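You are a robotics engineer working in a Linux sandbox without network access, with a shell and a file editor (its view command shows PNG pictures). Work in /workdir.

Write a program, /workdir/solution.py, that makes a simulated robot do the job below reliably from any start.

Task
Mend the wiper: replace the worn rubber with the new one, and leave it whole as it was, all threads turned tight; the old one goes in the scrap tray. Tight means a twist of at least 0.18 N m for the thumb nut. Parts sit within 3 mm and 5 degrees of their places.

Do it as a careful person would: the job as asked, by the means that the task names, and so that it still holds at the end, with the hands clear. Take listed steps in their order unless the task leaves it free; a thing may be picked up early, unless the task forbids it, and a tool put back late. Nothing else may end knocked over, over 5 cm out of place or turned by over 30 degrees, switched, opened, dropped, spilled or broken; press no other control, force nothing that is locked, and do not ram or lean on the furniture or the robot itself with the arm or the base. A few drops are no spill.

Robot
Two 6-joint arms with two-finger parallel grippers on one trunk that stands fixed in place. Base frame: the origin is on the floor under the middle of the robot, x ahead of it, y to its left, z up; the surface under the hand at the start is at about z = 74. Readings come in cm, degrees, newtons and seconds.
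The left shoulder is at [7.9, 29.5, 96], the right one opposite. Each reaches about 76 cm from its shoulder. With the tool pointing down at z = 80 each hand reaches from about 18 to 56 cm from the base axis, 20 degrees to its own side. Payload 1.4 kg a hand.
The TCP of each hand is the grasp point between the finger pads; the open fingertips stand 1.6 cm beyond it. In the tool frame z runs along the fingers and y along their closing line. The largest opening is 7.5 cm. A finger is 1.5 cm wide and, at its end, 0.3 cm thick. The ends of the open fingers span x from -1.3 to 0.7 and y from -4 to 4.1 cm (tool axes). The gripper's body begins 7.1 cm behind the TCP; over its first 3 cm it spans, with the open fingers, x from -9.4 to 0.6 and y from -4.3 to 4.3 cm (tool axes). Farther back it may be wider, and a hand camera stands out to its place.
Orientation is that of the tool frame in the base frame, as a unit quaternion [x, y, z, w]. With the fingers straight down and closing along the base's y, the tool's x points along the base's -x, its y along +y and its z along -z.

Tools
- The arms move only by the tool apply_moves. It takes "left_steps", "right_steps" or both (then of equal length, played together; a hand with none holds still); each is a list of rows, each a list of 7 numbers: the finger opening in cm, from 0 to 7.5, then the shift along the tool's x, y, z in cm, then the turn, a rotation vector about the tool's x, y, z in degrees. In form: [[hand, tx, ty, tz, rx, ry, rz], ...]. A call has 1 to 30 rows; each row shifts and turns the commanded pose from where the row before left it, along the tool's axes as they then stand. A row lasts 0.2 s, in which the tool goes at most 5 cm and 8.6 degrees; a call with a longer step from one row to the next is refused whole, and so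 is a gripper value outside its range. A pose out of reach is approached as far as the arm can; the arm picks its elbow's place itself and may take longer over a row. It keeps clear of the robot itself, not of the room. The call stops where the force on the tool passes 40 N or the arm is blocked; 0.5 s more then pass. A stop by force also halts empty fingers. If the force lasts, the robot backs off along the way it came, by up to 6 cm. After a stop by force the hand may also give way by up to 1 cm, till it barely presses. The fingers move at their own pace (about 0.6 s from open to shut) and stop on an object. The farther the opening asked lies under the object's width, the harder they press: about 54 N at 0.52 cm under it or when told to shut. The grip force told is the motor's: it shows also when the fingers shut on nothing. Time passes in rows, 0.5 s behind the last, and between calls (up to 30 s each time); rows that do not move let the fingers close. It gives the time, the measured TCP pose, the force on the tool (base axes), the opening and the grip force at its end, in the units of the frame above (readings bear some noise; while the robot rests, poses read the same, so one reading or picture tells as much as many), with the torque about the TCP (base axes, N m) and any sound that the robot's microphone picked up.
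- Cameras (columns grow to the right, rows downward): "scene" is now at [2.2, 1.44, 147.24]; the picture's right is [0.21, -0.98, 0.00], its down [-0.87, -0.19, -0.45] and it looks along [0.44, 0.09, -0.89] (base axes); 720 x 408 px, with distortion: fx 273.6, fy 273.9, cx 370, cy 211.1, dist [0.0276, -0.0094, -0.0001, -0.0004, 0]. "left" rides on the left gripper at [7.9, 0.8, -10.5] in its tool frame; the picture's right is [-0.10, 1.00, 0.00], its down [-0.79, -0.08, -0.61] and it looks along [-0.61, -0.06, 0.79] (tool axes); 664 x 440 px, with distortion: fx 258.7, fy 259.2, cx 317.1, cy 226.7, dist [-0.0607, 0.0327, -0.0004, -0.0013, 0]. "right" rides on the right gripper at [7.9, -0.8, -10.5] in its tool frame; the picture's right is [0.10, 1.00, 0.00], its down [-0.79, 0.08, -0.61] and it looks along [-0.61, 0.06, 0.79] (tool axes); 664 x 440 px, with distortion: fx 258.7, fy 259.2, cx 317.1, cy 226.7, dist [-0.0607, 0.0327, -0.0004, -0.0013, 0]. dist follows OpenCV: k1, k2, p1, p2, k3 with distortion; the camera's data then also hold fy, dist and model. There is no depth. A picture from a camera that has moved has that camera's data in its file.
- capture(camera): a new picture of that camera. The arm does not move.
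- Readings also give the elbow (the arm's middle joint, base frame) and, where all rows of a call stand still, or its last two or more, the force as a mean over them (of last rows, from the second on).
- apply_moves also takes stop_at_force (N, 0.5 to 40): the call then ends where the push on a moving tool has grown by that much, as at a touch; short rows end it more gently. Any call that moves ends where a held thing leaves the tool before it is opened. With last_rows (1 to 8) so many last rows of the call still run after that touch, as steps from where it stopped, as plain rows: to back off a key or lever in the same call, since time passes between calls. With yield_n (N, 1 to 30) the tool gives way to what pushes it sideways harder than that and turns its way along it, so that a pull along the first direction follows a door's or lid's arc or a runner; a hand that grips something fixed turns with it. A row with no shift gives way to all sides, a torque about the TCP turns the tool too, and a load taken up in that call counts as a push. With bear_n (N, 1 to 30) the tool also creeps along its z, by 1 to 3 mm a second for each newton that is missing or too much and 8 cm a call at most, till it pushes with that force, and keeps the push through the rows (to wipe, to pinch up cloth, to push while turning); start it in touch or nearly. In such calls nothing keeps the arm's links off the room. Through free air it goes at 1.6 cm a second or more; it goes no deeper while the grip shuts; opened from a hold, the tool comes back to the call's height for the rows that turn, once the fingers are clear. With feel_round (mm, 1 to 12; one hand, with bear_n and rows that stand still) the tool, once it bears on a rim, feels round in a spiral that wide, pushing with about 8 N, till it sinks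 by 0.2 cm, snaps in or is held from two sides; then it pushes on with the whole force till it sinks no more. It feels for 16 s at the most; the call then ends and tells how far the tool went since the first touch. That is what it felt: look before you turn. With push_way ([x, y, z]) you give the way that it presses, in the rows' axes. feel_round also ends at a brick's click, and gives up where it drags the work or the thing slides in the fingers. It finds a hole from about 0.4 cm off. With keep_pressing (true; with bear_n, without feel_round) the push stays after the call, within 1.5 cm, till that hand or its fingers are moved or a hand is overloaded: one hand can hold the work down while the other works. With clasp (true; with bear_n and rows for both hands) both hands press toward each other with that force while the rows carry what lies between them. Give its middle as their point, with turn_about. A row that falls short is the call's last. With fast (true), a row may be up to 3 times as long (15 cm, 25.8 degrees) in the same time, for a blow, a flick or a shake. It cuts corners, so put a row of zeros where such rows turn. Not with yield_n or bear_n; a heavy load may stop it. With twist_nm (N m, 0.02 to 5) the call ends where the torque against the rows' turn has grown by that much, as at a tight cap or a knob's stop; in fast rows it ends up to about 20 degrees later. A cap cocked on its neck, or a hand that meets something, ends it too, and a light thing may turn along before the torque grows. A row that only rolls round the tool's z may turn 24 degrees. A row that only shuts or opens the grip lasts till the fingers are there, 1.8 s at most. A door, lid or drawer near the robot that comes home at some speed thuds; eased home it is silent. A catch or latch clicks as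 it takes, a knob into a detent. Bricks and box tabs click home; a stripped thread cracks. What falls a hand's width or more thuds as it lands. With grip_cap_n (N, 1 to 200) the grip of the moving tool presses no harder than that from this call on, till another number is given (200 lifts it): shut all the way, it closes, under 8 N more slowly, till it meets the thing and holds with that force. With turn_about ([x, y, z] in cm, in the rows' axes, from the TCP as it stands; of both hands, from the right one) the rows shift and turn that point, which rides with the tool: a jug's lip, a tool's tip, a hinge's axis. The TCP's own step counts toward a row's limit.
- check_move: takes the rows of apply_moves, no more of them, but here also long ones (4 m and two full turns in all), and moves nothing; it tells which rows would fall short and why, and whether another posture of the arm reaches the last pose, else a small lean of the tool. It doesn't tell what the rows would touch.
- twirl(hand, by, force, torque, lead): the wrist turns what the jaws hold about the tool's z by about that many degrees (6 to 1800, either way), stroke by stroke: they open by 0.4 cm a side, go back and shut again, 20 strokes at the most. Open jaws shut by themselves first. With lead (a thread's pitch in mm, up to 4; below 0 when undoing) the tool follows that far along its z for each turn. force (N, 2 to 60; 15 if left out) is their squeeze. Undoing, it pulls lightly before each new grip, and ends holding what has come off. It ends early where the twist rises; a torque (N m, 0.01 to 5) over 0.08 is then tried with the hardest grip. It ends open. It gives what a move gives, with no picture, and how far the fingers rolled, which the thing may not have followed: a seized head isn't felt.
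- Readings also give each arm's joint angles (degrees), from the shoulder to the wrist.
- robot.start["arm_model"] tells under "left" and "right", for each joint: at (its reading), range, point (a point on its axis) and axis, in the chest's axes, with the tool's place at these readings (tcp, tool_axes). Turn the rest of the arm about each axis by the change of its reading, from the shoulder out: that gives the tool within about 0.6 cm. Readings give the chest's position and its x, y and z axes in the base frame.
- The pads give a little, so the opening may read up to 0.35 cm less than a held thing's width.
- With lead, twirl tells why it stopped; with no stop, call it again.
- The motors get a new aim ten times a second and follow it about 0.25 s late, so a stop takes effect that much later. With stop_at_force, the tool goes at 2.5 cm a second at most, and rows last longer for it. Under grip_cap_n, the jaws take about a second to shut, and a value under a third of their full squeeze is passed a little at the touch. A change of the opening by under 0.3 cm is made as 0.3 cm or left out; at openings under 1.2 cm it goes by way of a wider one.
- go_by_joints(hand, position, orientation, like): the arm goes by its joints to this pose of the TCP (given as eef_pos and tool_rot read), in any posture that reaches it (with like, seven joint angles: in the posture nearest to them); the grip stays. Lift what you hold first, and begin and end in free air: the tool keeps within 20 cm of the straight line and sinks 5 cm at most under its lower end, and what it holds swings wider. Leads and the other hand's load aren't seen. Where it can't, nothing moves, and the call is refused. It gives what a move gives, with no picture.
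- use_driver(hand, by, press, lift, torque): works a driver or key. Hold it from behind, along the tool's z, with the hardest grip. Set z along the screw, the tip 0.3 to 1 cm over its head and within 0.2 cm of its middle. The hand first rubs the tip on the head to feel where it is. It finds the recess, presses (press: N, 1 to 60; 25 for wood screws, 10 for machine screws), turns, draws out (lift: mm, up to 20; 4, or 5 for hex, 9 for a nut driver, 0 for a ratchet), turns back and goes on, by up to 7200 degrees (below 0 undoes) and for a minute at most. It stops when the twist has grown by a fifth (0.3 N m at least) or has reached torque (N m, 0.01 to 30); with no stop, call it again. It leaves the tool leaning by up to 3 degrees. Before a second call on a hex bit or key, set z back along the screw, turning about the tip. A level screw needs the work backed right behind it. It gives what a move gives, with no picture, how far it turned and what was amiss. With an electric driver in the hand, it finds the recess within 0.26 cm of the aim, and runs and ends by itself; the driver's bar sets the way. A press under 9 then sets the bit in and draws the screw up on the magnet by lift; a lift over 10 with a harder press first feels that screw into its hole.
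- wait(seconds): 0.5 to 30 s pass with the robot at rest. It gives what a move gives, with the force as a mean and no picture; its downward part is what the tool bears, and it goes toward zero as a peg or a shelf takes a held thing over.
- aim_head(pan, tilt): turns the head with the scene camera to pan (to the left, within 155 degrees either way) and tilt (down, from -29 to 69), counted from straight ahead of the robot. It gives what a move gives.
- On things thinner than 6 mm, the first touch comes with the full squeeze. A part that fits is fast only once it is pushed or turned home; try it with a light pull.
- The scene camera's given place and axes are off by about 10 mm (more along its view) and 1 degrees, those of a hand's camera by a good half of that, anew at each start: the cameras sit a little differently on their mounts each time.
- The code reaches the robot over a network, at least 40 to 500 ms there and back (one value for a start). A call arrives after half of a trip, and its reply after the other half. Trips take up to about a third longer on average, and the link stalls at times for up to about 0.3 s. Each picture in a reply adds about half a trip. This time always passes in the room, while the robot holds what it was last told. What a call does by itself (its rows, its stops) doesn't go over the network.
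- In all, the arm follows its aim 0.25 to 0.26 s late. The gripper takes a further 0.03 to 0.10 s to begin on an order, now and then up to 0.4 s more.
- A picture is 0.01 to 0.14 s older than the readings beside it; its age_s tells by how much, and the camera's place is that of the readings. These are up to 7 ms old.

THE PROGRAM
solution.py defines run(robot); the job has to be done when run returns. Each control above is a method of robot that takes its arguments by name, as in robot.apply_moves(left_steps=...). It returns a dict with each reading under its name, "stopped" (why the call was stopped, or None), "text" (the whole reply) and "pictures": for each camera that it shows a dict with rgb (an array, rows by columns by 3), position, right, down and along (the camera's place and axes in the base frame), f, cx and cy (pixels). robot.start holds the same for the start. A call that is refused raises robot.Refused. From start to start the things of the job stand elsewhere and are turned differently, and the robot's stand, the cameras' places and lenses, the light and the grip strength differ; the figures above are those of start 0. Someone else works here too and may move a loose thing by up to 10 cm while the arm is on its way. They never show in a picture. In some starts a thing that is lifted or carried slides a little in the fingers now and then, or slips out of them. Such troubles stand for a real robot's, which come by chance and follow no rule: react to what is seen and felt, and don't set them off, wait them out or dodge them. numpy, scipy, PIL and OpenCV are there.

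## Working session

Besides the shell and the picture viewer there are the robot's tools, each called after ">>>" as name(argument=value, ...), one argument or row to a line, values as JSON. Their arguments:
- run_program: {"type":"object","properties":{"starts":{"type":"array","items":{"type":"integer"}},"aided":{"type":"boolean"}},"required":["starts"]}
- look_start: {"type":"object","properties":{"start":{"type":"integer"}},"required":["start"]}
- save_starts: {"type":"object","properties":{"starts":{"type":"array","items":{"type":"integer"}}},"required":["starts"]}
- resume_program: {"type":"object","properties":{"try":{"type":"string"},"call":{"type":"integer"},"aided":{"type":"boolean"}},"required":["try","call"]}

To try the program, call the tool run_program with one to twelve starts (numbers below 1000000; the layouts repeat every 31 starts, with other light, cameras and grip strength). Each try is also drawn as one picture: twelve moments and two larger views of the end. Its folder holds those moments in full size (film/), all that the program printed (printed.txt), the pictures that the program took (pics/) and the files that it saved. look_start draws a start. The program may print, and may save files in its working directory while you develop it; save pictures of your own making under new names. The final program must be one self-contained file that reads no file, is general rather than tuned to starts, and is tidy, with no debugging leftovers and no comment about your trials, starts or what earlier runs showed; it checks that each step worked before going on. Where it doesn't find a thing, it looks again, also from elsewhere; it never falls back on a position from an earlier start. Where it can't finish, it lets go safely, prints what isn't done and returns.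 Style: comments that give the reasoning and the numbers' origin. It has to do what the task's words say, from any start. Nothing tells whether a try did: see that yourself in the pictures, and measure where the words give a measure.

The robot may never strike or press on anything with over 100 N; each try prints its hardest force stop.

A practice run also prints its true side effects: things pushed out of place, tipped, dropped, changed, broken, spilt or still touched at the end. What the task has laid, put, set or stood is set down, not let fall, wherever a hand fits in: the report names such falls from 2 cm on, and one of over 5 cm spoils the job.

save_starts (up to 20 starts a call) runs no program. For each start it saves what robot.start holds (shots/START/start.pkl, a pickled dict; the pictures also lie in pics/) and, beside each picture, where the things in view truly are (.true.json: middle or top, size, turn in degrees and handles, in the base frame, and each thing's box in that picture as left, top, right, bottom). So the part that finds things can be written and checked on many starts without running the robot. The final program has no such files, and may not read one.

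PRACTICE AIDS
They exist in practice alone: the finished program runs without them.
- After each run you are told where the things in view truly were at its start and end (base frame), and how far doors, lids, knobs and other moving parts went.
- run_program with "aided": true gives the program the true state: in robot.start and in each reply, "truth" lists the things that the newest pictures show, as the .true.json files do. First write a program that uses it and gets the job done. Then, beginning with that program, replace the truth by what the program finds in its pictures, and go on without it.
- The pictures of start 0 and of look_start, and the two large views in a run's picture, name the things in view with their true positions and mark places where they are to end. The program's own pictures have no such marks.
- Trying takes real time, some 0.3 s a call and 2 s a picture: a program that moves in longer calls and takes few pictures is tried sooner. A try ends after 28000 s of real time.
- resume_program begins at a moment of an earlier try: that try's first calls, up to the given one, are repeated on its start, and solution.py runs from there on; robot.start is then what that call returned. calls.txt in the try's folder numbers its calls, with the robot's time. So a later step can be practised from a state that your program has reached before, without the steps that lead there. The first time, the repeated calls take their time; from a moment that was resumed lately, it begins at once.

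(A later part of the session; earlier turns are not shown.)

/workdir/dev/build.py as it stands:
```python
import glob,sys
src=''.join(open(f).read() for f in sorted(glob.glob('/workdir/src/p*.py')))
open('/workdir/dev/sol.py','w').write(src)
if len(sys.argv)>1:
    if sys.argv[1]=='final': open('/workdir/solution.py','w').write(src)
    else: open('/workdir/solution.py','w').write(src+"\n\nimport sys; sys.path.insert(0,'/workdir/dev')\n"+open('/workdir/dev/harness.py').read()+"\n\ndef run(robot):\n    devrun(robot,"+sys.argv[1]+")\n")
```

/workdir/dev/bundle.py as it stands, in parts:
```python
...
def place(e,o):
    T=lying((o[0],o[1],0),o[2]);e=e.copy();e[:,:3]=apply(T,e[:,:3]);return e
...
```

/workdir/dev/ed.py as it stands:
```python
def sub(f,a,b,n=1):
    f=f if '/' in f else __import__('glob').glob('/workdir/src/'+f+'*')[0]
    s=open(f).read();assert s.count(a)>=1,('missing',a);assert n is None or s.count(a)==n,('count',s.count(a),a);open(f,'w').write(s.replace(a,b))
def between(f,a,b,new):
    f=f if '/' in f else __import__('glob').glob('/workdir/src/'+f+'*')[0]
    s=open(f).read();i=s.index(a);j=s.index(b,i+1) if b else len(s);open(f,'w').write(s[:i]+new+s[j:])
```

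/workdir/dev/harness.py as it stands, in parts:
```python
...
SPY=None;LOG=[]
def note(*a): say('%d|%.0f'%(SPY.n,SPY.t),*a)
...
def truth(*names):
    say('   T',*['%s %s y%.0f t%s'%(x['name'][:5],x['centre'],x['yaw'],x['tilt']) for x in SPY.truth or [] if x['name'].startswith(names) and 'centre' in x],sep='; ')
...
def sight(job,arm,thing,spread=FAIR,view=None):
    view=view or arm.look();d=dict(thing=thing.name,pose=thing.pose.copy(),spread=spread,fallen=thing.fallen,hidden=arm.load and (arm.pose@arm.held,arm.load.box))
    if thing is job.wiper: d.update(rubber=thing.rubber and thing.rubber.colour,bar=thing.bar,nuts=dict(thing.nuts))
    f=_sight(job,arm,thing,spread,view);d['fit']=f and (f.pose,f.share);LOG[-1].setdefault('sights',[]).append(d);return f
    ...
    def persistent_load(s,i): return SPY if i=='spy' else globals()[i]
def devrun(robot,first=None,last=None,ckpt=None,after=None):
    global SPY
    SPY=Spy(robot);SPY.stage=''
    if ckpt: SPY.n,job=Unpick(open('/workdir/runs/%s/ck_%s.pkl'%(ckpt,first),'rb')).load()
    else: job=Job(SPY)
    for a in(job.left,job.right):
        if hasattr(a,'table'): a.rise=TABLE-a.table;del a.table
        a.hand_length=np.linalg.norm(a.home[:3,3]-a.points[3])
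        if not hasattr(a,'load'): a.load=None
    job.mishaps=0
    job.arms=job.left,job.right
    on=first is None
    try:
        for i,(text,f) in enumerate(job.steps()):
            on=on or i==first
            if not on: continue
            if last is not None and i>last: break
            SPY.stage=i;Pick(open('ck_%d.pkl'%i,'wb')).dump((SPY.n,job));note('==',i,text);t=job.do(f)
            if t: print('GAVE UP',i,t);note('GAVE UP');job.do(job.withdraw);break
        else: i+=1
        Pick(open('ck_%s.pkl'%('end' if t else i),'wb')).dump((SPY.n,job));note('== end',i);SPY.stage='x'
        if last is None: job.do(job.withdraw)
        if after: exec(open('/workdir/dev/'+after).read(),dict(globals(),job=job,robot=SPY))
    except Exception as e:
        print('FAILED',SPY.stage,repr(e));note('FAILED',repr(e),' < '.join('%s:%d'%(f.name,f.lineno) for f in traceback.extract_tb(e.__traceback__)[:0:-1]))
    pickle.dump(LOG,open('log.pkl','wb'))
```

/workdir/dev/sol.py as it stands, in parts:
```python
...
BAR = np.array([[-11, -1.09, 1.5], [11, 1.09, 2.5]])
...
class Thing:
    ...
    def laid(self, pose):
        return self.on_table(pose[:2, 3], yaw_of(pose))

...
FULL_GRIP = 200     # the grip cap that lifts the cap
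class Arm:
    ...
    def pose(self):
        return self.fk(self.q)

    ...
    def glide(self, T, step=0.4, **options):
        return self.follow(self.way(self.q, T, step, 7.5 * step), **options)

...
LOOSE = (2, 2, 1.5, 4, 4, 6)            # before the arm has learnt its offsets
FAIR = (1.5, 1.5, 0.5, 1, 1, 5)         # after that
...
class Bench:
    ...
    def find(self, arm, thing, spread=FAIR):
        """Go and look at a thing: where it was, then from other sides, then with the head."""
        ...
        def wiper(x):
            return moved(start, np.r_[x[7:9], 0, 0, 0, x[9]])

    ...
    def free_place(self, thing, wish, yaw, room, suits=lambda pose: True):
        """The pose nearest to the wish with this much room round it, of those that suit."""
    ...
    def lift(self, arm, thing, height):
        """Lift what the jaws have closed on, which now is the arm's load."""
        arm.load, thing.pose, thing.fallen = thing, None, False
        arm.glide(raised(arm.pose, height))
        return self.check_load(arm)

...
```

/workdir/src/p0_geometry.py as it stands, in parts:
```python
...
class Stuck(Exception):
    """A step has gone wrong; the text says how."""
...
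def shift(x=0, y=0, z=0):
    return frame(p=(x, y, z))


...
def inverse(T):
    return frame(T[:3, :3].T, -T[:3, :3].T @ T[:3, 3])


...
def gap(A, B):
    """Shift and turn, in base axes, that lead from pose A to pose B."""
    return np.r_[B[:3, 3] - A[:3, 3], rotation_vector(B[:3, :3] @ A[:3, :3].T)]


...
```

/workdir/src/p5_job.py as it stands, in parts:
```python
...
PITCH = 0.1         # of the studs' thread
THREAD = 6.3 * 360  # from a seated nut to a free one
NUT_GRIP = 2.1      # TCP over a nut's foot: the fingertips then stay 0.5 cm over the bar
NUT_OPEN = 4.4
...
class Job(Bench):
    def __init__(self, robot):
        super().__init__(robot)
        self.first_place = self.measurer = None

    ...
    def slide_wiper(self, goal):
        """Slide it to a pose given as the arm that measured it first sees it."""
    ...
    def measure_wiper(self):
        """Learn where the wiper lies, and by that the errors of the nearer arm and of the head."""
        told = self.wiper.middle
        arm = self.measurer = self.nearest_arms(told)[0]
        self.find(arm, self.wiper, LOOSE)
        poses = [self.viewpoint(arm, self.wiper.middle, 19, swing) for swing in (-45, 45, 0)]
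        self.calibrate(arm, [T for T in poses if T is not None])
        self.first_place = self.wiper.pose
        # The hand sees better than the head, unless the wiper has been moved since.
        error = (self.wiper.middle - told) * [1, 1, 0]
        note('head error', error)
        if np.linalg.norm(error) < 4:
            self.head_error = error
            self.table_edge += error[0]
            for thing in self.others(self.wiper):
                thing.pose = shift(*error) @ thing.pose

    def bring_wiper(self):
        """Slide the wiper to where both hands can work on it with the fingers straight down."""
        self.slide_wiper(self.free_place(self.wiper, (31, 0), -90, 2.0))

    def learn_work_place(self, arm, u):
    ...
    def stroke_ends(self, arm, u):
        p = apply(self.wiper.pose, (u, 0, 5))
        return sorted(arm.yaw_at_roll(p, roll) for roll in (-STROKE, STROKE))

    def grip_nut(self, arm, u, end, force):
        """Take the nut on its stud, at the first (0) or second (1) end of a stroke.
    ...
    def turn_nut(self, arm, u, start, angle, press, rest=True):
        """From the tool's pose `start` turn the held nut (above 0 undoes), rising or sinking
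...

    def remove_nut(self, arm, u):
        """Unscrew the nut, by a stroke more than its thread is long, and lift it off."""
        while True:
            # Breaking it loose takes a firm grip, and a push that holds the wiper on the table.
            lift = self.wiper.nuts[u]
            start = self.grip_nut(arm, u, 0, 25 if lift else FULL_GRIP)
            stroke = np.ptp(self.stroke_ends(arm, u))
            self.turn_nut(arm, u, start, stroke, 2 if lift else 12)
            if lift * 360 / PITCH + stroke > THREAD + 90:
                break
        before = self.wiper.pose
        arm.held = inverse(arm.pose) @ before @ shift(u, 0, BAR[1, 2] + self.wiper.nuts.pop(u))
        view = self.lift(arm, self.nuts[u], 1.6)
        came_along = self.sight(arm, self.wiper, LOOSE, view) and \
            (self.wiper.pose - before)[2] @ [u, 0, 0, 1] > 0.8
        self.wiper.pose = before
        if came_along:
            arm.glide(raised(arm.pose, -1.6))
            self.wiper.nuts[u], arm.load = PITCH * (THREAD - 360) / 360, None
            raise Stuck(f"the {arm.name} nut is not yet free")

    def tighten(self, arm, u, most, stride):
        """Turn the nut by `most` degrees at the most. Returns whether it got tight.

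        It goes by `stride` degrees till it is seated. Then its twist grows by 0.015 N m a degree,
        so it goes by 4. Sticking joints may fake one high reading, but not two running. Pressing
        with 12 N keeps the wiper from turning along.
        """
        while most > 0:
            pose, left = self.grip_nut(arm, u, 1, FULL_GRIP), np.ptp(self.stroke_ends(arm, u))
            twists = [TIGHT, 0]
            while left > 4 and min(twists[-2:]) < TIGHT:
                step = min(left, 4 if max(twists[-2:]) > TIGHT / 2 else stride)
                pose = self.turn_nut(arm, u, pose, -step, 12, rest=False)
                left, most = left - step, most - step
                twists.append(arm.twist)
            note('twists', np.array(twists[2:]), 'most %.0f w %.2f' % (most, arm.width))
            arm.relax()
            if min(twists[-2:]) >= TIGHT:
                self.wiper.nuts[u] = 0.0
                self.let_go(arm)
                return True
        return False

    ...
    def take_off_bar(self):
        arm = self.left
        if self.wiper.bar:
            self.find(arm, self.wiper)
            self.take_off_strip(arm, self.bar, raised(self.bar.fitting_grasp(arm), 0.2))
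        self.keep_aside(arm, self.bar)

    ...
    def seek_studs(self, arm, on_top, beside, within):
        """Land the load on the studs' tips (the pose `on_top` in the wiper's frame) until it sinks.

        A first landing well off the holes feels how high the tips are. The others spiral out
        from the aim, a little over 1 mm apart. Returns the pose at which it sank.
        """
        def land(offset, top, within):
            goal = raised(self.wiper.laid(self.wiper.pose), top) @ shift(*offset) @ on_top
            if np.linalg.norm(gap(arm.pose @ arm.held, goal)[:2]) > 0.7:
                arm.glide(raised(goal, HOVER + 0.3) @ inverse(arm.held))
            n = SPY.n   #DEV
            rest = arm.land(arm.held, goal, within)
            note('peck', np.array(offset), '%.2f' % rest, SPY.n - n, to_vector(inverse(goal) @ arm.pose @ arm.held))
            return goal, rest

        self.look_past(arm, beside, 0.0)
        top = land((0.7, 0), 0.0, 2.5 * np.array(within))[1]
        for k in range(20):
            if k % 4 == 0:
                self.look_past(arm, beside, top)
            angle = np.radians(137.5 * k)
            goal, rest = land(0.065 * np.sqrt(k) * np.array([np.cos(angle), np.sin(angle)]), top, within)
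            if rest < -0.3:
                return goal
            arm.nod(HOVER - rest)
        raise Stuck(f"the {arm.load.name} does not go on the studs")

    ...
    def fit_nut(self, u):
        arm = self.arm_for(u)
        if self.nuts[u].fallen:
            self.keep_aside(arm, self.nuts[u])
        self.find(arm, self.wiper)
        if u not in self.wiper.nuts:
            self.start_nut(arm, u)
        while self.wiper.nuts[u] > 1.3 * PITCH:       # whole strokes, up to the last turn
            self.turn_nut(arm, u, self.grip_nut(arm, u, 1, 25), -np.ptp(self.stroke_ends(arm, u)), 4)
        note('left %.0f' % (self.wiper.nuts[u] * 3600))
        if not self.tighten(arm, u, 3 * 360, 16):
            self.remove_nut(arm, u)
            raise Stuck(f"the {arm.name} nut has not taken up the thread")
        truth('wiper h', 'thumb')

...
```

View /tmp/m.png

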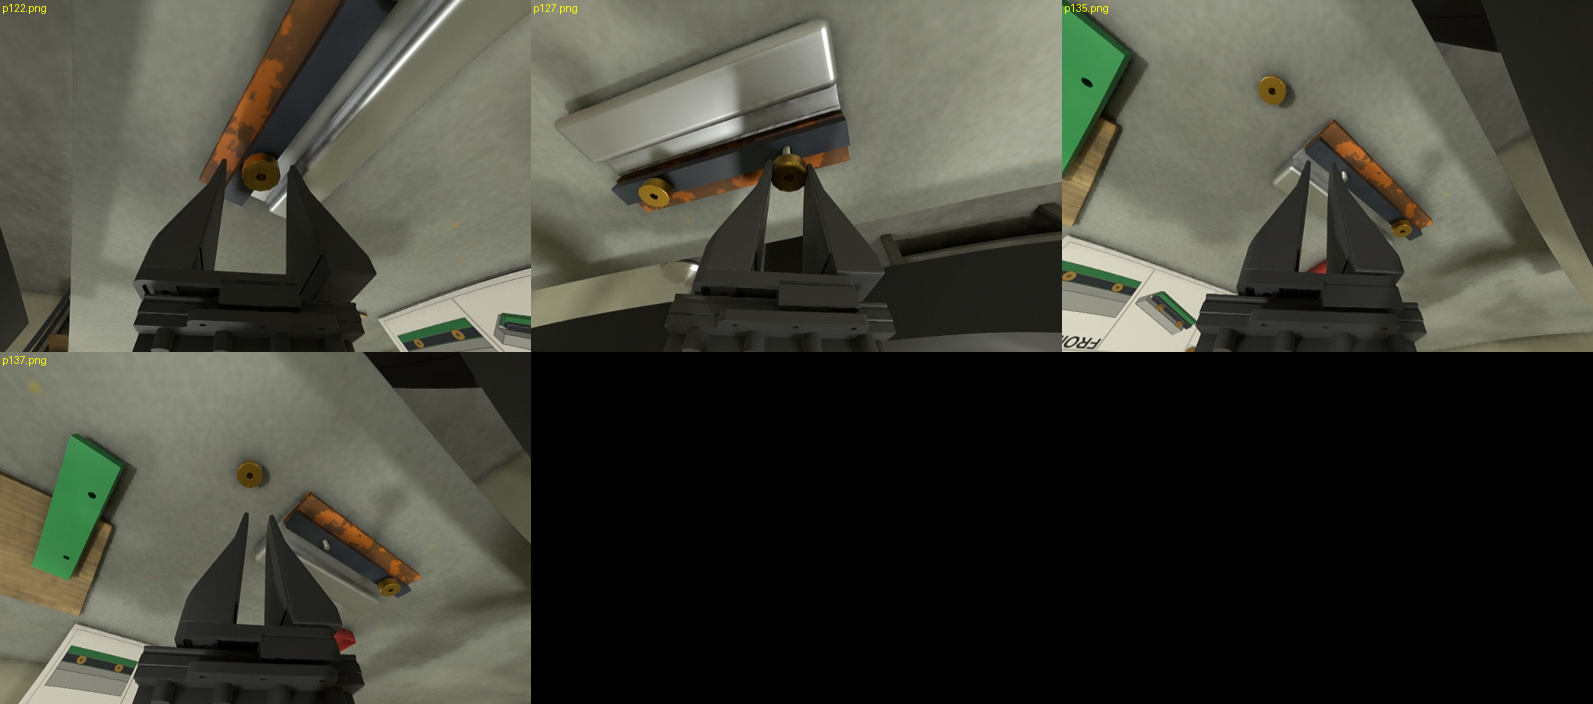

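```bash
cd /workdir && python3 - <<'E'
import sys;sys.path.insert(0,'/workdir/dev')
from ed import *
between('p5','    def remove_nut','    def tighten','''    def remove_nut(self, arm, u):
        """Unscrew the nut to the end of its thread and lift it off. It is turned on only if it
        does not come, for a free nut may jam on the stud and swing the whole wiper round."""
        for _ in range(30):
            # Breaking it loose takes a firm grip, and a push that holds the wiper on the table.
            undone = self.wiper.nuts[u] * 360 / PITCH
            start = self.grip_nut(arm, u, 0, 25 if undone else FULL_GRIP)
            angle = min(np.ptp(self.stroke_ends(arm, u)), max(THREAD - undone, 30))
            self.turn_nut(arm, u, start, angle, 2 if undone else 12)
            if undone + angle > THREAD - 10 and self.lift_nut(arm, u):
                return
        raise Stuck(f"the {arm.name} nut does not come free")

    def lift_nut(self, arm, u):
        """Lift the nut and see whether the wiper stays behind. If not, set them down again."""
        before, tool, height = self.wiper.pose, arm.pose, self.wiper.nuts.pop(u)
        arm.held = inverse(tool) @ before @ shift(u, 0, BAR[1, 2] + height)
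        view = self.lift(arm, self.nuts[u], 1.1)
        seen = self.sight(arm, self.wiper, LOOSE, view)
        note('lifted', (self.wiper.pose - before)[2] @ [u, 0, 0, 1], arm.pose[2, 3] - tool[2, 3])
        truth('wiper h', 'thumb')
        if seen and (self.wiper.pose - before)[2] @ [u, 0, 0, 1] < 0.45:
            self.wiper.pose = self.wiper.laid(self.wiper.pose)
            return True
        arm.glide(tool)
        self.wiper.pose, self.wiper.nuts[u], arm.load = before, height, None
        return False

''')
sub('p5','THREAD = 6.3 * 360 ','THREAD = 2100 ')
sub('p5','if rest < -0.3:','if rest < -0.24:')
sub('/workdir/dev/harness.py',"def devrun(robot,first=None,last=None,ckpt=None,after=None):","def devrun(robot,first=None,last=None,ckpt=None,after=None,before=None):")
sub('/workdir/dev/harness.py',"    on=first is None\n","    on=first is None\n    if before: exec(before,dict(globals(),job=job,robot=SPY))\n")
E
python3 dev/build.py "last=4"
```

```text
(no output)
```

>>> run_program(
  starts=[5,2],
  aided=true,
)

```text
start 5: the program ran to its end; ended at 263 s after 157 calls; force stops 0; side effects: none; picture: runs/053_start5/film.png
truly, at the start (base frame, cm): wiper handle middle [37.7, -0.5, 75.8], turned -57.0 degrees; new rubber middle [51.2, -34.7, 75.0], turned 122.0 degrees; clamp bar middle [35.2, -2.1, 76.0], turned -57.0 degrees; thumb nut middle [31.9, 2.9, 77.2], turned -57.0 degrees; thumb nut middle [38.5, -7.1, 77.2], turned -57.0 degrees; worn rubber middle [34.4, -2.6, 75.0], turned -57.0 degrees; scrap top [54.2, 21.6, 74.4], turned -103.0 degrees; spare rubber board middle [50.4, -30.8, 74.3], turned -88.0 degrees; scrap tray middle [54.2, 21.6, 75.1], turned -103.0 degrees
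truly, at the end (base frame, cm): wiper handle middle [31.5, -10.9, 75.8], turned -79.0 degrees; new rubber middle [51.2, -34.7, 75.0], turned 122.0 degrees; clamp bar middle [28.5, -11.5, 76.0], turned -79.0 degrees; thumb nut middle [27.4, -5.6, 77.2], turned -79.0 degrees; thumb nut middle [29.6, -17.4, 77.8], turned -127.0 degrees; worn rubber middle [27.6, -11.6, 75.0], turned -79.0 degrees; scrap top [54.2, 21.6, 74.4], turned -103.0 degrees; spare rubber board middle [50.4, -30.8, 74.3], turned -88.0 degrees; scrap tray middle [54.2, 21.6, 75.1], turned -103.0 degrees
GAVE UP 4 the left arm cannot reach that far

start 2: the program ran to its end; ended at 463 s after 341 calls; force stops 0; side effects: none; picture: runs/053_start2/film.png
truly, at the start (base frame, cm): wiper handle middle [47.6, -0.8, 75.8], turned -126.0 degrees; new rubber middle [50.8, -28.1, 75.0], turned -131.0 degrees; clamp bar middle [45.1, 1.0, 76.0], turned -126.0 degrees; thumb nut middle [48.7, 5.9, 77.2], turned -126.0 degrees; thumb nut middle [41.6, -3.9, 77.2], turned -126.0 degrees; worn rubber middle [44.4, 1.5, 75.0], turned -126.0 degrees; scrap top [53.3, 23.3, 74.4], turned -78.0 degrees; spare rubber board middle [53.0, -24.0, 74.3], turned -92.0 degrees; scrap tray middle [53.3, 23.3, 75.1], turned -78.0 degrees
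truly, at the end (base frame, cm): wiper handle middle [30.0, -10.6, 75.8], turned -80.0 degrees; new rubber middle [50.8, -28.1, 75.0], turned -131.0 degrees; clamp bar middle [27.0, -11.1, 76.0], turned -80.0 degrees; thumb nut middle [26.0, -5.2, 77.2], turned -80.0 degrees; thumb nut middle [28.1, -17.0, 77.8], turned -127.0 degrees; worn rubber middle [26.1, -11.3, 75.0], turned -80.0 degrees; scrap top [53.3, 23.3, 74.4], turned -78.0 degrees; spare rubber board middle [53.0, -24.0, 74.3], turned -92.0 degrees; scrap tray middle [53.3, 23.3, 75.1], turned -78.0 degrees
GAVE UP 4 the wiper has shifted under the hand
```

```bash
cd /workdir; for s in 5 2; do grep -B1 -A1 -E "lifted|TROUBLE|mount|cal" runs/053_start$s/notes.txt | grep -v "^--" | cut -c1-160 | grep -E -B1 -A1 "lifted|TROUBLE" | grep -v "^--"; grep -E "mount|cal"  runs/053_start$s/notes.txt; done
```

```text
125|222 sight wiper [-0.3  -0.15  0.07 -0.16  0.69 -0.53] 0.94 113
125|222 lifted 0.08818741483706027 0.10604716740976983
   T; wiper [36.1, -0.2, 75.8] y-91 t0; thumb [33.2, 5.9, 77.3] y-91 t0; thumb [33.0, -6.1, 77.8] y-142 t0
140|244 sight wiper [ -2.52 -12.36   0.42  -0.69  -1.    14.11] 0.89 126
140|244 TROUBLE Stuck('the left arm cannot reach that far') play:794 < ease:836 < move:844 < travel:1030 < calibrate:1151 < learn_work_place:1464 < take_off_nut
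143|247 sight wiper [-0.56 -0.01  0.29 -0.59  0.66  0.56] 0.84 91
143|247 TROUBLE Stuck('the left arm cannot reach that far') play:794 < ease:836 < move:844 < travel:1030 < calibrate:1151 < learn_work_place:1464 < take_off_nut
146|250 sight wiper [-0.08 -0.07  0.09  0.03 -0.35 -0.23] 0.86 93
146|250 TROUBLE Stuck('the left arm cannot reach that far') play:794 < ease:836 < move:844 < travel:1030 < calibrate:1151 < learn_work_place:1464 < take_off_nut
149|252 sight wiper [-0.01 -0.03 -0.03 -0.13  0.2   0.13] 0.85 92
149|252 TROUBLE Stuck('the left arm cannot reach that far') play:794 < ease:836 < move:844 < travel:1030 < calibrate:1151 < learn_work_place:1464 < take_off_nut
152|255 sight wiper [-0.01 -0.   -0.04 -0.06  0.12 -0.06] 0.84 91
152|255 TROUBLE Stuck('the left arm cannot reach that far') play:794 < ease:836 < move:844 < travel:1030 < calibrate:1151 < learn_work_place:1464 < take_off_nut
155|257 sight wiper [-0.02  0.01  0.05  0.06 -0.   -0.08] 0.83 90
155|257 TROUBLE Stuck('the left arm cannot reach that far') play:794 < ease:836 < move:844 < travel:1030 < calibrate:1151 < learn_work_place:1464 < take_off_nut
155|257 GAVE UP
3|3 mount [0.91]
6|7 mount [1.]
19|25 cal [ 0.    0.6   0.27  3.59 -0.09 -0.88 -0.11 -1.83 -1.84  0.77] [0.03 0.02 0.08 0.2  0.36 0.07]
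65|91 cal [ 0.    0.58  1.07  2.48 -0.47 -0.67  0.28 -0.01  0.03 -0.45] [0.04 0.07 0.07 0.32 0.16 0.12]
140|244 TROUBLE Stuck('the left arm cannot reach that far') play:794 < ease:836 < move:844 < travel:1030 < calibrate:1151 < learn_work_place:1464 < take_off_nut:1579 < <lambda>:1359
143|247 TROUBLE Stuck('the left arm cannot reach that far') play:794 < ease:836 < move:844 < travel:1030 < calibrate:1151 < learn_work_place:1464 < take_off_nut:1579 < <lambda>:1359
146|250 TROUBLE Stuck('the left arm cannot reach that far') play:794 < ease:836 < move:844 < travel:1030 < calibrate:1151 < learn_work_place:1464 < take_off_nut:1579 < <lambda>:1359
149|252 TROUBLE Stuck('the left arm cannot reach that far') play:794 < ease:836 < move:844 < travel:1030 < calibrate:1151 < learn_work_place:1464 < take_off_nut:1579 < <lambda>:1359
152|255 TROUBLE Stuck('the left arm cannot reach that far') play:794 < ease:836 < move:844 < travel:1030 < calibrate:1151 < learn_work_place:1464 < take_off_nut:1579 < <lambda>:1359
155|257 TROUBLE Stuck('the left arm cannot reach that far') play:794 < ease:836 < move:844 < travel:1030 < calibrate:1151 < learn_work_place:1464 < take_off_nut:1579 < <lambda>:1359
123|218 sight wiper [-0.35 -0.16  0.14 -0.34  0.85  0.06] 0.89 107
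123|218 lifted 0.18200925132679513 0.15208330815849536
   T; wiper [34.9, -0.5, 75.9] y-91 t0; thumb [31.9, 5.5, 77.3] y-91 t0; thumb [31.8, -6.5, 77.9] y-144 t0
167|271 sight wiper [ 0.01  0.06  0.04 -0.06 -0.02  0.2 ] 0.81 110
167|271 TROUBLE Stuck('the wiper has shifted under the hand') grip_nut:1494 < remove_nut:1517 < take_off_nut:1580 < <lambda>:1359
172|278 sight wiper [ 0.11  0.07  0.03  0.26 -0.17  0.46] 0.85 100
201|308 sight wiper [-0.05  0.14  0.03 -0.03  0.01  0.17] 0.83 110
201|308 TROUBLE Stuck('the wiper has shifted under the hand') grip_nut:1494 < remove_nut:1517 < take_off_nut:1580 < <lambda>:1359
206|315 sight wiper [ 0.27  0.18  0.05  0.32 -0.16  0.77] 0.82 97
235|345 sight wiper [-0.05  0.08  0.02 -0.03 -0.    0.03] 0.81 110
235|345 TROUBLE Stuck('the wiper has shifted under the hand') grip_nut:1494 < remove_nut:1517 < take_off_nut:1580 < <lambda>:1359
240|352 sight wiper [ 0.17  0.06 -0.03  0.11  0.01  0.57] 0.84 99
269|382 sight wiper [ 0.04  0.03  0.04 -0.04  0.01  0.32] 0.82 110
269|382 TROUBLE Stuck('the wiper has shifted under the hand') grip_nut:1494 < remove_nut:1517 < take_off_nut:1580 < <lambda>:1359
274|388 sight wiper [ 0.18  0.18 -0.    0.25  0.13  0.87] 0.85 100
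303|418 sight wiper [-0.03  0.09  0.   -0.01  0.01  0.26] 0.82 110
303|418 TROUBLE Stuck('the wiper has shifted under the hand') grip_nut:1494 < remove_nut:1517 < take_off_nut:1580 < <lambda>:1359
308|425 sight wiper [ 0.15  0.11 -0.01  0.17  0.39  0.21] 0.86 101
337|455 sight wiper [-0.01  0.16 -0.    0.    0.    0.34] 0.81 110
337|455 TROUBLE Stuck('the wiper has shifted under the hand') grip_nut:1494 < remove_nut:1517 < take_off_nut:1580 < <lambda>:1359
337|455 GAVE UP
3|3 mount [0.95]
6|7 mount [0.99]
19|25 cal [ 0.    0.27 -0.15  0.47  2.62  0.65  0.08  0.8   1.38  1.28] [0.05 0.04 0.07 0.27 0.07 0.04]
65|92 cal [ 0.    0.54  0.4  -0.43 -0.39 -1.36  0.34 -0.09 -0.15  1.23] [0.06 0.09 0.09 0.34 0.24 0.12]
162|266 cal [-0.    0.58 -0.37  0.27  2.67  1.25  0.07  0.33 -0.41  1.18] [0.08 0.1  0.05 0.36 0.36 0.11]
196|304 cal [-0.    0.79 -0.84  0.57  2.55  1.1   0.05 -0.24 -0.12 -0.61] [0.07 0.11 0.06 0.31 0.35 0.14]
230|341 cal [ 0.    0.67 -0.56  0.37  2.61  1.33  0.06 -0.23 -0.04 -0.36] [0.07 0.11 0.08 0.43 0.31 0.17]
264|377 cal [-0.    0.74 -0.64  0.47  2.56  1.27  0.08 -0.27 -0.03 -0.45] [0.08 0.11 0.04 0.34 0.33 0.12]
298|414 cal [ 0.    0.71 -0.56  0.36  2.56  1.19  0.08 -0.19 -0.07 -0.73] [0.09 0.11 0.04 0.26 0.31 0.1 ]
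332|451 cal [ 0.    0.5  -0.37  0.45  2.51  1.48  0.02 -0.28  0.03  0.17] [0.06 0.1  0.03 0.32 0.41 0.12]
```

```bash
cd /workdir && python3 - <<'E'
import sys;sys.path.insert(0,'/workdir/dev')
from ed import *
between('p5','    def lift_nut','    def tighten','''    def lift_nut(self, arm, u):
        """Try to lift the nut clear of the stud. If it is not free, the hand stays down or the
        wiper comes along, and it is set down again."""
        before, tool, height = self.wiper.pose, arm.pose, self.wiper.nuts.pop(u)
        arm.held = inverse(tool) @ before @ shift(u, 0, BAR[1, 2] + height)
        self.sight(arm, self.wiper, LOOSE, self.lift(arm, self.nuts[u], 1.2))
        note('lifted', (self.wiper.pose - before)[2] @ [u, 0, 0, 1], arm.pose[2, 3] - tool[2, 3])
        truth('wiper h', 'thumb')
        if (arm.pose - tool)[2, 3] - (self.wiper.pose - before)[2] @ [u, 0, 0, 1] > 0.6:
            self.wiper.pose = self.wiper.laid(self.wiper.pose)
            return True
        arm.glide(tool)
        self.wiper.pose, self.wiper.nuts[u], arm.load = before, height, None
        return False

''')
sub('p5','''        self.slide_wiper(self.free_place(self.wiper, (31, 0), -90, 2.0))
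''','''        self.work_place = self.free_place(self.wiper, (31, 0), -90, 2.0)
        self.slide_wiper(self.work_place)

    def find_wiper(self, arm, spread=FAIR):
        """Look at the wiper, and bring it back if it has left the work place."""
        self.find(arm, self.wiper, spread)
        error = gap(self.wiper.pose, self.work_place)
        if np.linalg.norm(error[:2]) > 4 or abs(error[5]) > 15:
            self.bring_wiper()
            self.find(arm, self.wiper, spread)
''')
sub('p5','self.first_place = self.measurer = None','self.first_place = self.work_place = self.measurer = None')
sub('p5','''        self.find(arm, self.wiper, LOOSE)
        poses = []''','''        self.find_wiper(arm, LOOSE)
        poses = []''')
sub('p5','self.find(arm, self.wiper)\n','self.find_wiper(arm)\n',None)
E
grep -n "find_wiper" src/p5_job.py; python3 dev/build.py "last=4"; grep -A22 "== 4" runs/053_start2/notes.txt | cut -c1-150 | tail -14
```

```text
124:    def find_wiper(self, arm, spread=FAIR):
134:        self.find_wiper(arm, LOOSE)
268:            self.find_wiper(arm)
290:            self.find_wiper(arm)
349:        self.find_wiper(arm)
380:        self.find_wiper(arm)
394:        self.find_wiper(arm)
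162|266 sight wiper [ 0.11 -0.08  0.08  0.09  0.41  0.12] 0.81 100
162|266 cal [-0.    0.58 -0.37  0.27  2.67  1.25  0.07  0.33 -0.41  1.18] [0.08 0.1  0.05 0.36 0.36 0.11]
165|270 sight wiper [ 0.12 -0.09  0.08 -0.1  -0.03 -0.25] 0.80 109
   > 166 apply_moves left hand out of reach, approached as far as the arm can: row 1 (row 1: the arm would meet the robot's body; short by 1.2 cm and 
167|271 sight wiper [ 0.01  0.06  0.04 -0.06 -0.02  0.2 ] 0.81 110
167|271 TROUBLE Stuck('the wiper has shifted under the hand') grip_nut:1494 < remove_nut:1517 < take_off_nut:1580 < <lambda>:1359
172|278 sight wiper [ 0.11  0.07  0.03  0.26 -0.17  0.46] 0.85 100
175|280 sight wiper [-0.25  0.2  -0.06  0.24 -0.16 -0.52] 0.84 100
178|284 sight wiper [-0.01 -0.13 -0.08 -0.38  0.72 -0.07] 0.82 103
181|288 sight wiper [ 0.08 -0.    0.01 -0.3   0.23  0.21] 0.89 88
184|291 sight wiper [-0.06 -0.09 -0.04 -0.22  0.46  0.29] 0.85 116
187|294 sight wiper [-0.18 -0.08  0.07 -0.61  1.06  0.02] 0.78 86
190|297 sight wiper [-0.14 -0.24  0.01 -0.1   0.3  -0.19] 0.87 122
193|301 sight wiper [ 0.07 -0.15 -0.01 -0.27  0.6  -0.04] 0.84 87
```

>>> run_program(
  starts=[5,2],
  aided=true,
)

```text
start 5: the program ran to its end; ended at 445 s after 262 calls; force stops 0; side effects: none; picture: runs/054_start5/film.png
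truly, at the start (base frame, cm): wiper handle middle [37.7, -0.5, 75.8], turned -57.0 degrees; new rubber middle [51.2, -34.7, 75.0], turned 122.0 degrees; clamp bar middle [35.2, -2.1, 76.0], turned -57.0 degrees; thumb nut middle [31.9, 2.9, 77.2], turned -57.0 degrees; thumb nut middle [38.5, -7.1, 77.2], turned -57.0 degrees; worn rubber middle [34.4, -2.6, 75.0], turned -57.0 degrees; scrap top [54.2, 21.6, 74.4], turned -103.0 degrees; spare rubber board middle [50.4, -30.8, 74.3], turned -88.0 degrees; scrap tray middle [54.2, 21.6, 75.1], turned -103.0 degrees
truly, at the end (base frame, cm): wiper handle middle [35.4, 0.0, 75.8], turned -90.0 degrees; new rubber middle [51.2, -34.7, 75.0], turned 122.0 degrees; clamp bar middle [32.4, 0.0, 76.0], turned -90.0 degrees; thumb nut middle [29.1, 16.9, 74.7], turned 18.0 degrees; thumb nut middle [29.9, -16.9, 74.7], turned -15.0 degrees; worn rubber middle [31.5, 0.0, 75.0], turned -90.0 degrees; scrap top [54.2, 21.6, 74.4], turned -103.0 degrees; scrap tray middle [54.2, 21.6, 75.1], turned -103.0 degrees; spare rubber board middle [50.4, -30.8, 74.3], turned -88.0 degrees

start 2: the program ran to its end; ended at 457 s after 280 calls; force stops 0; side effects: none; picture: runs/054_start2/film.png
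truly, at the start (base frame, cm): wiper handle middle [47.6, -0.8, 75.8], turned -126.0 degrees; new rubber middle [50.8, -28.1, 75.0], turned -131.0 degrees; clamp bar middle [45.1, 1.0, 76.0], turned -126.0 degrees; thumb nut middle [48.7, 5.9, 77.2], turned -126.0 degrees; thumb nut middle [41.6, -3.9, 77.2], turned -126.0 degrees; worn rubber middle [44.4, 1.5, 75.0], turned -126.0 degrees; scrap top [53.3, 23.3, 74.4], turned -78.0 degrees; spare rubber board middle [53.0, -24.0, 74.3], turned -92.0 degrees; scrap tray middle [53.3, 23.3, 75.1], turned -78.0 degrees
truly, at the end (base frame, cm): wiper handle middle [34.6, -0.8, 75.8], turned -90.0 degrees; new rubber middle [50.8, -28.1, 75.0], turned -131.0 degrees; clamp bar middle [31.6, -0.8, 76.0], turned -90.0 degrees; thumb nut middle [28.2, 16.4, 74.7], turned 13.0 degrees; thumb nut middle [28.2, -17.0, 74.7], turned 9.0 degrees; worn rubber middle [30.7, -0.8, 75.0], turned -90.0 degrees; scrap top [53.3, 23.3, 74.4], turned -78.0 degrees; scrap tray middle [53.3, 23.3, 75.1], turned -78.0 degrees; spare rubber board middle [53.0, -24.0, 74.3], turned -92.0 degrees
```

```bash
cd /workdir; for s in 5 2; do grep -A1 -E "lifted|TROUBLE" runs/054_start$s/notes.txt | grep -v "^--" | cut -c1-160 ; done
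```

```text
122|217 lifted 0.1438256076772957 0.16300236743657592
   T; wiper [35.9, -0.3, 75.8] y-91 t0; thumb [33.0, 5.7, 77.3] y-91 t0; thumb [32.8, -6.3, 77.9] y-142 t0
130|227 lifted 0.017962401007720716 0.11329644395237892
   T; wiper [35.8, -0.4, 75.8] y-91 t0; thumb [32.9, 5.7, 77.2] y-91 t0; thumb [32.8, -6.3, 77.9] y-112 t0
138|237 lifted -0.09571431579732306 0.9054302123484632
   T; wiper [35.8, -0.4, 75.8] y-91 t0; thumb [32.9, 5.7, 77.2] y-91 t0; thumb [32.5, -6.5, 78.7] y-84 t0
236|412 lifted 0.10449187881737161 0.19479956853432157
   T; wiper [35.6, 0.0, 75.9] y-90 t0; thumb [32.6, 6.0, 78.0] y-140 t0; thumb [29.9, -16.9, 74.7] y-15 t0
244|423 lifted 0.29733573349305925 0.18738367043161475
   T; wiper [35.4, 0.0, 75.9] y-90 t0; thumb [32.4, 6.0, 77.9] y-108 t0; thumb [29.9, -16.9, 74.7] y-15 t0
252|432 lifted 0.15885321362752852 0.8837010497684616
   T; wiper [35.4, 0.0, 75.8] y-90 t0; thumb [32.4, 6.1, 78.7] y-79 t0; thumb [29.9, -16.9, 74.7] y-15 t0
123|218 lifted 0.241215026013638 0.22135826364778666
   T; wiper [35.0, -0.6, 75.9] y-90 t0; thumb [32.0, 5.4, 77.3] y-90 t0; thumb [32.0, -6.6, 78.0] y-144 t0
134|231 lifted 0.07719044848098527 0.15910907755639414
   T; wiper [34.9, -0.7, 75.9] y-90 t0; thumb [31.9, 5.3, 77.3] y-90 t0; thumb [31.9, -6.7, 77.9] y-116 t0
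144|242 lifted 0.09146062768874946 0.17429801645464238
   T; wiper [34.9, -0.8, 75.9] y-90 t0; thumb [31.9, 5.2, 77.3] y-90 t0; thumb [31.9, -6.8, 78.0] y-89 t0
153|252 lifted -0.09377682391866152 1.0316753433556158
   T; wiper [34.8, -0.9, 75.8] y-90 t0; thumb [31.8, 5.1, 77.2] y-90 t0; thumb [31.5, -7.0, 78.9] y-61 t1
253|425 lifted 0.5717923728219929 0.11275902576737451
   T; wiper [34.7, -0.7, 75.8] y-90 t0; thumb [31.8, 5.3, 77.9] y-139 t0; thumb [28.2, -17.0, 74.7] y9 t0
262|436 lifted 0.24400223930982984 0.18153201824537746
   T; wiper [34.7, -0.8, 75.9] y-90 t1; thumb [31.6, 5.1, 78.0] y-110 t1; thumb [28.2, -17.0, 74.7] y9 t0
270|445 lifted 0.09602444834727626 0.9344461861858662
   T; wiper [34.6, -0.8, 75.8] y-90 t0; thumb [31.4, 5.3, 78.7] y-80 t0; thumb [28.2, -17.0, 74.7] y9 t0
```

```bash
cd /workdir && python3 - <<'E'
import sys;sys.path.insert(0,'/workdir/dev')
from ed import *
between('p5','THREAD = 2100','NUT_GRIP','THREAD = 6 * 360 + 30   # a nut comes free six turns from its seat; the fingers slip a little\n')
sub('p5','while self.wiper.nuts[u] > 1.3 * PITCH:       # whole','while self.wiper.nuts[u] > PITCH:       # whole')
E
python3 dev/build.py None; python3 dev/lint.py
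```

```text
undefined {'note', 'SPY', 'where', 'truth'}
no attr set()
unused ['run']
long [549, 1298, 1625]
```

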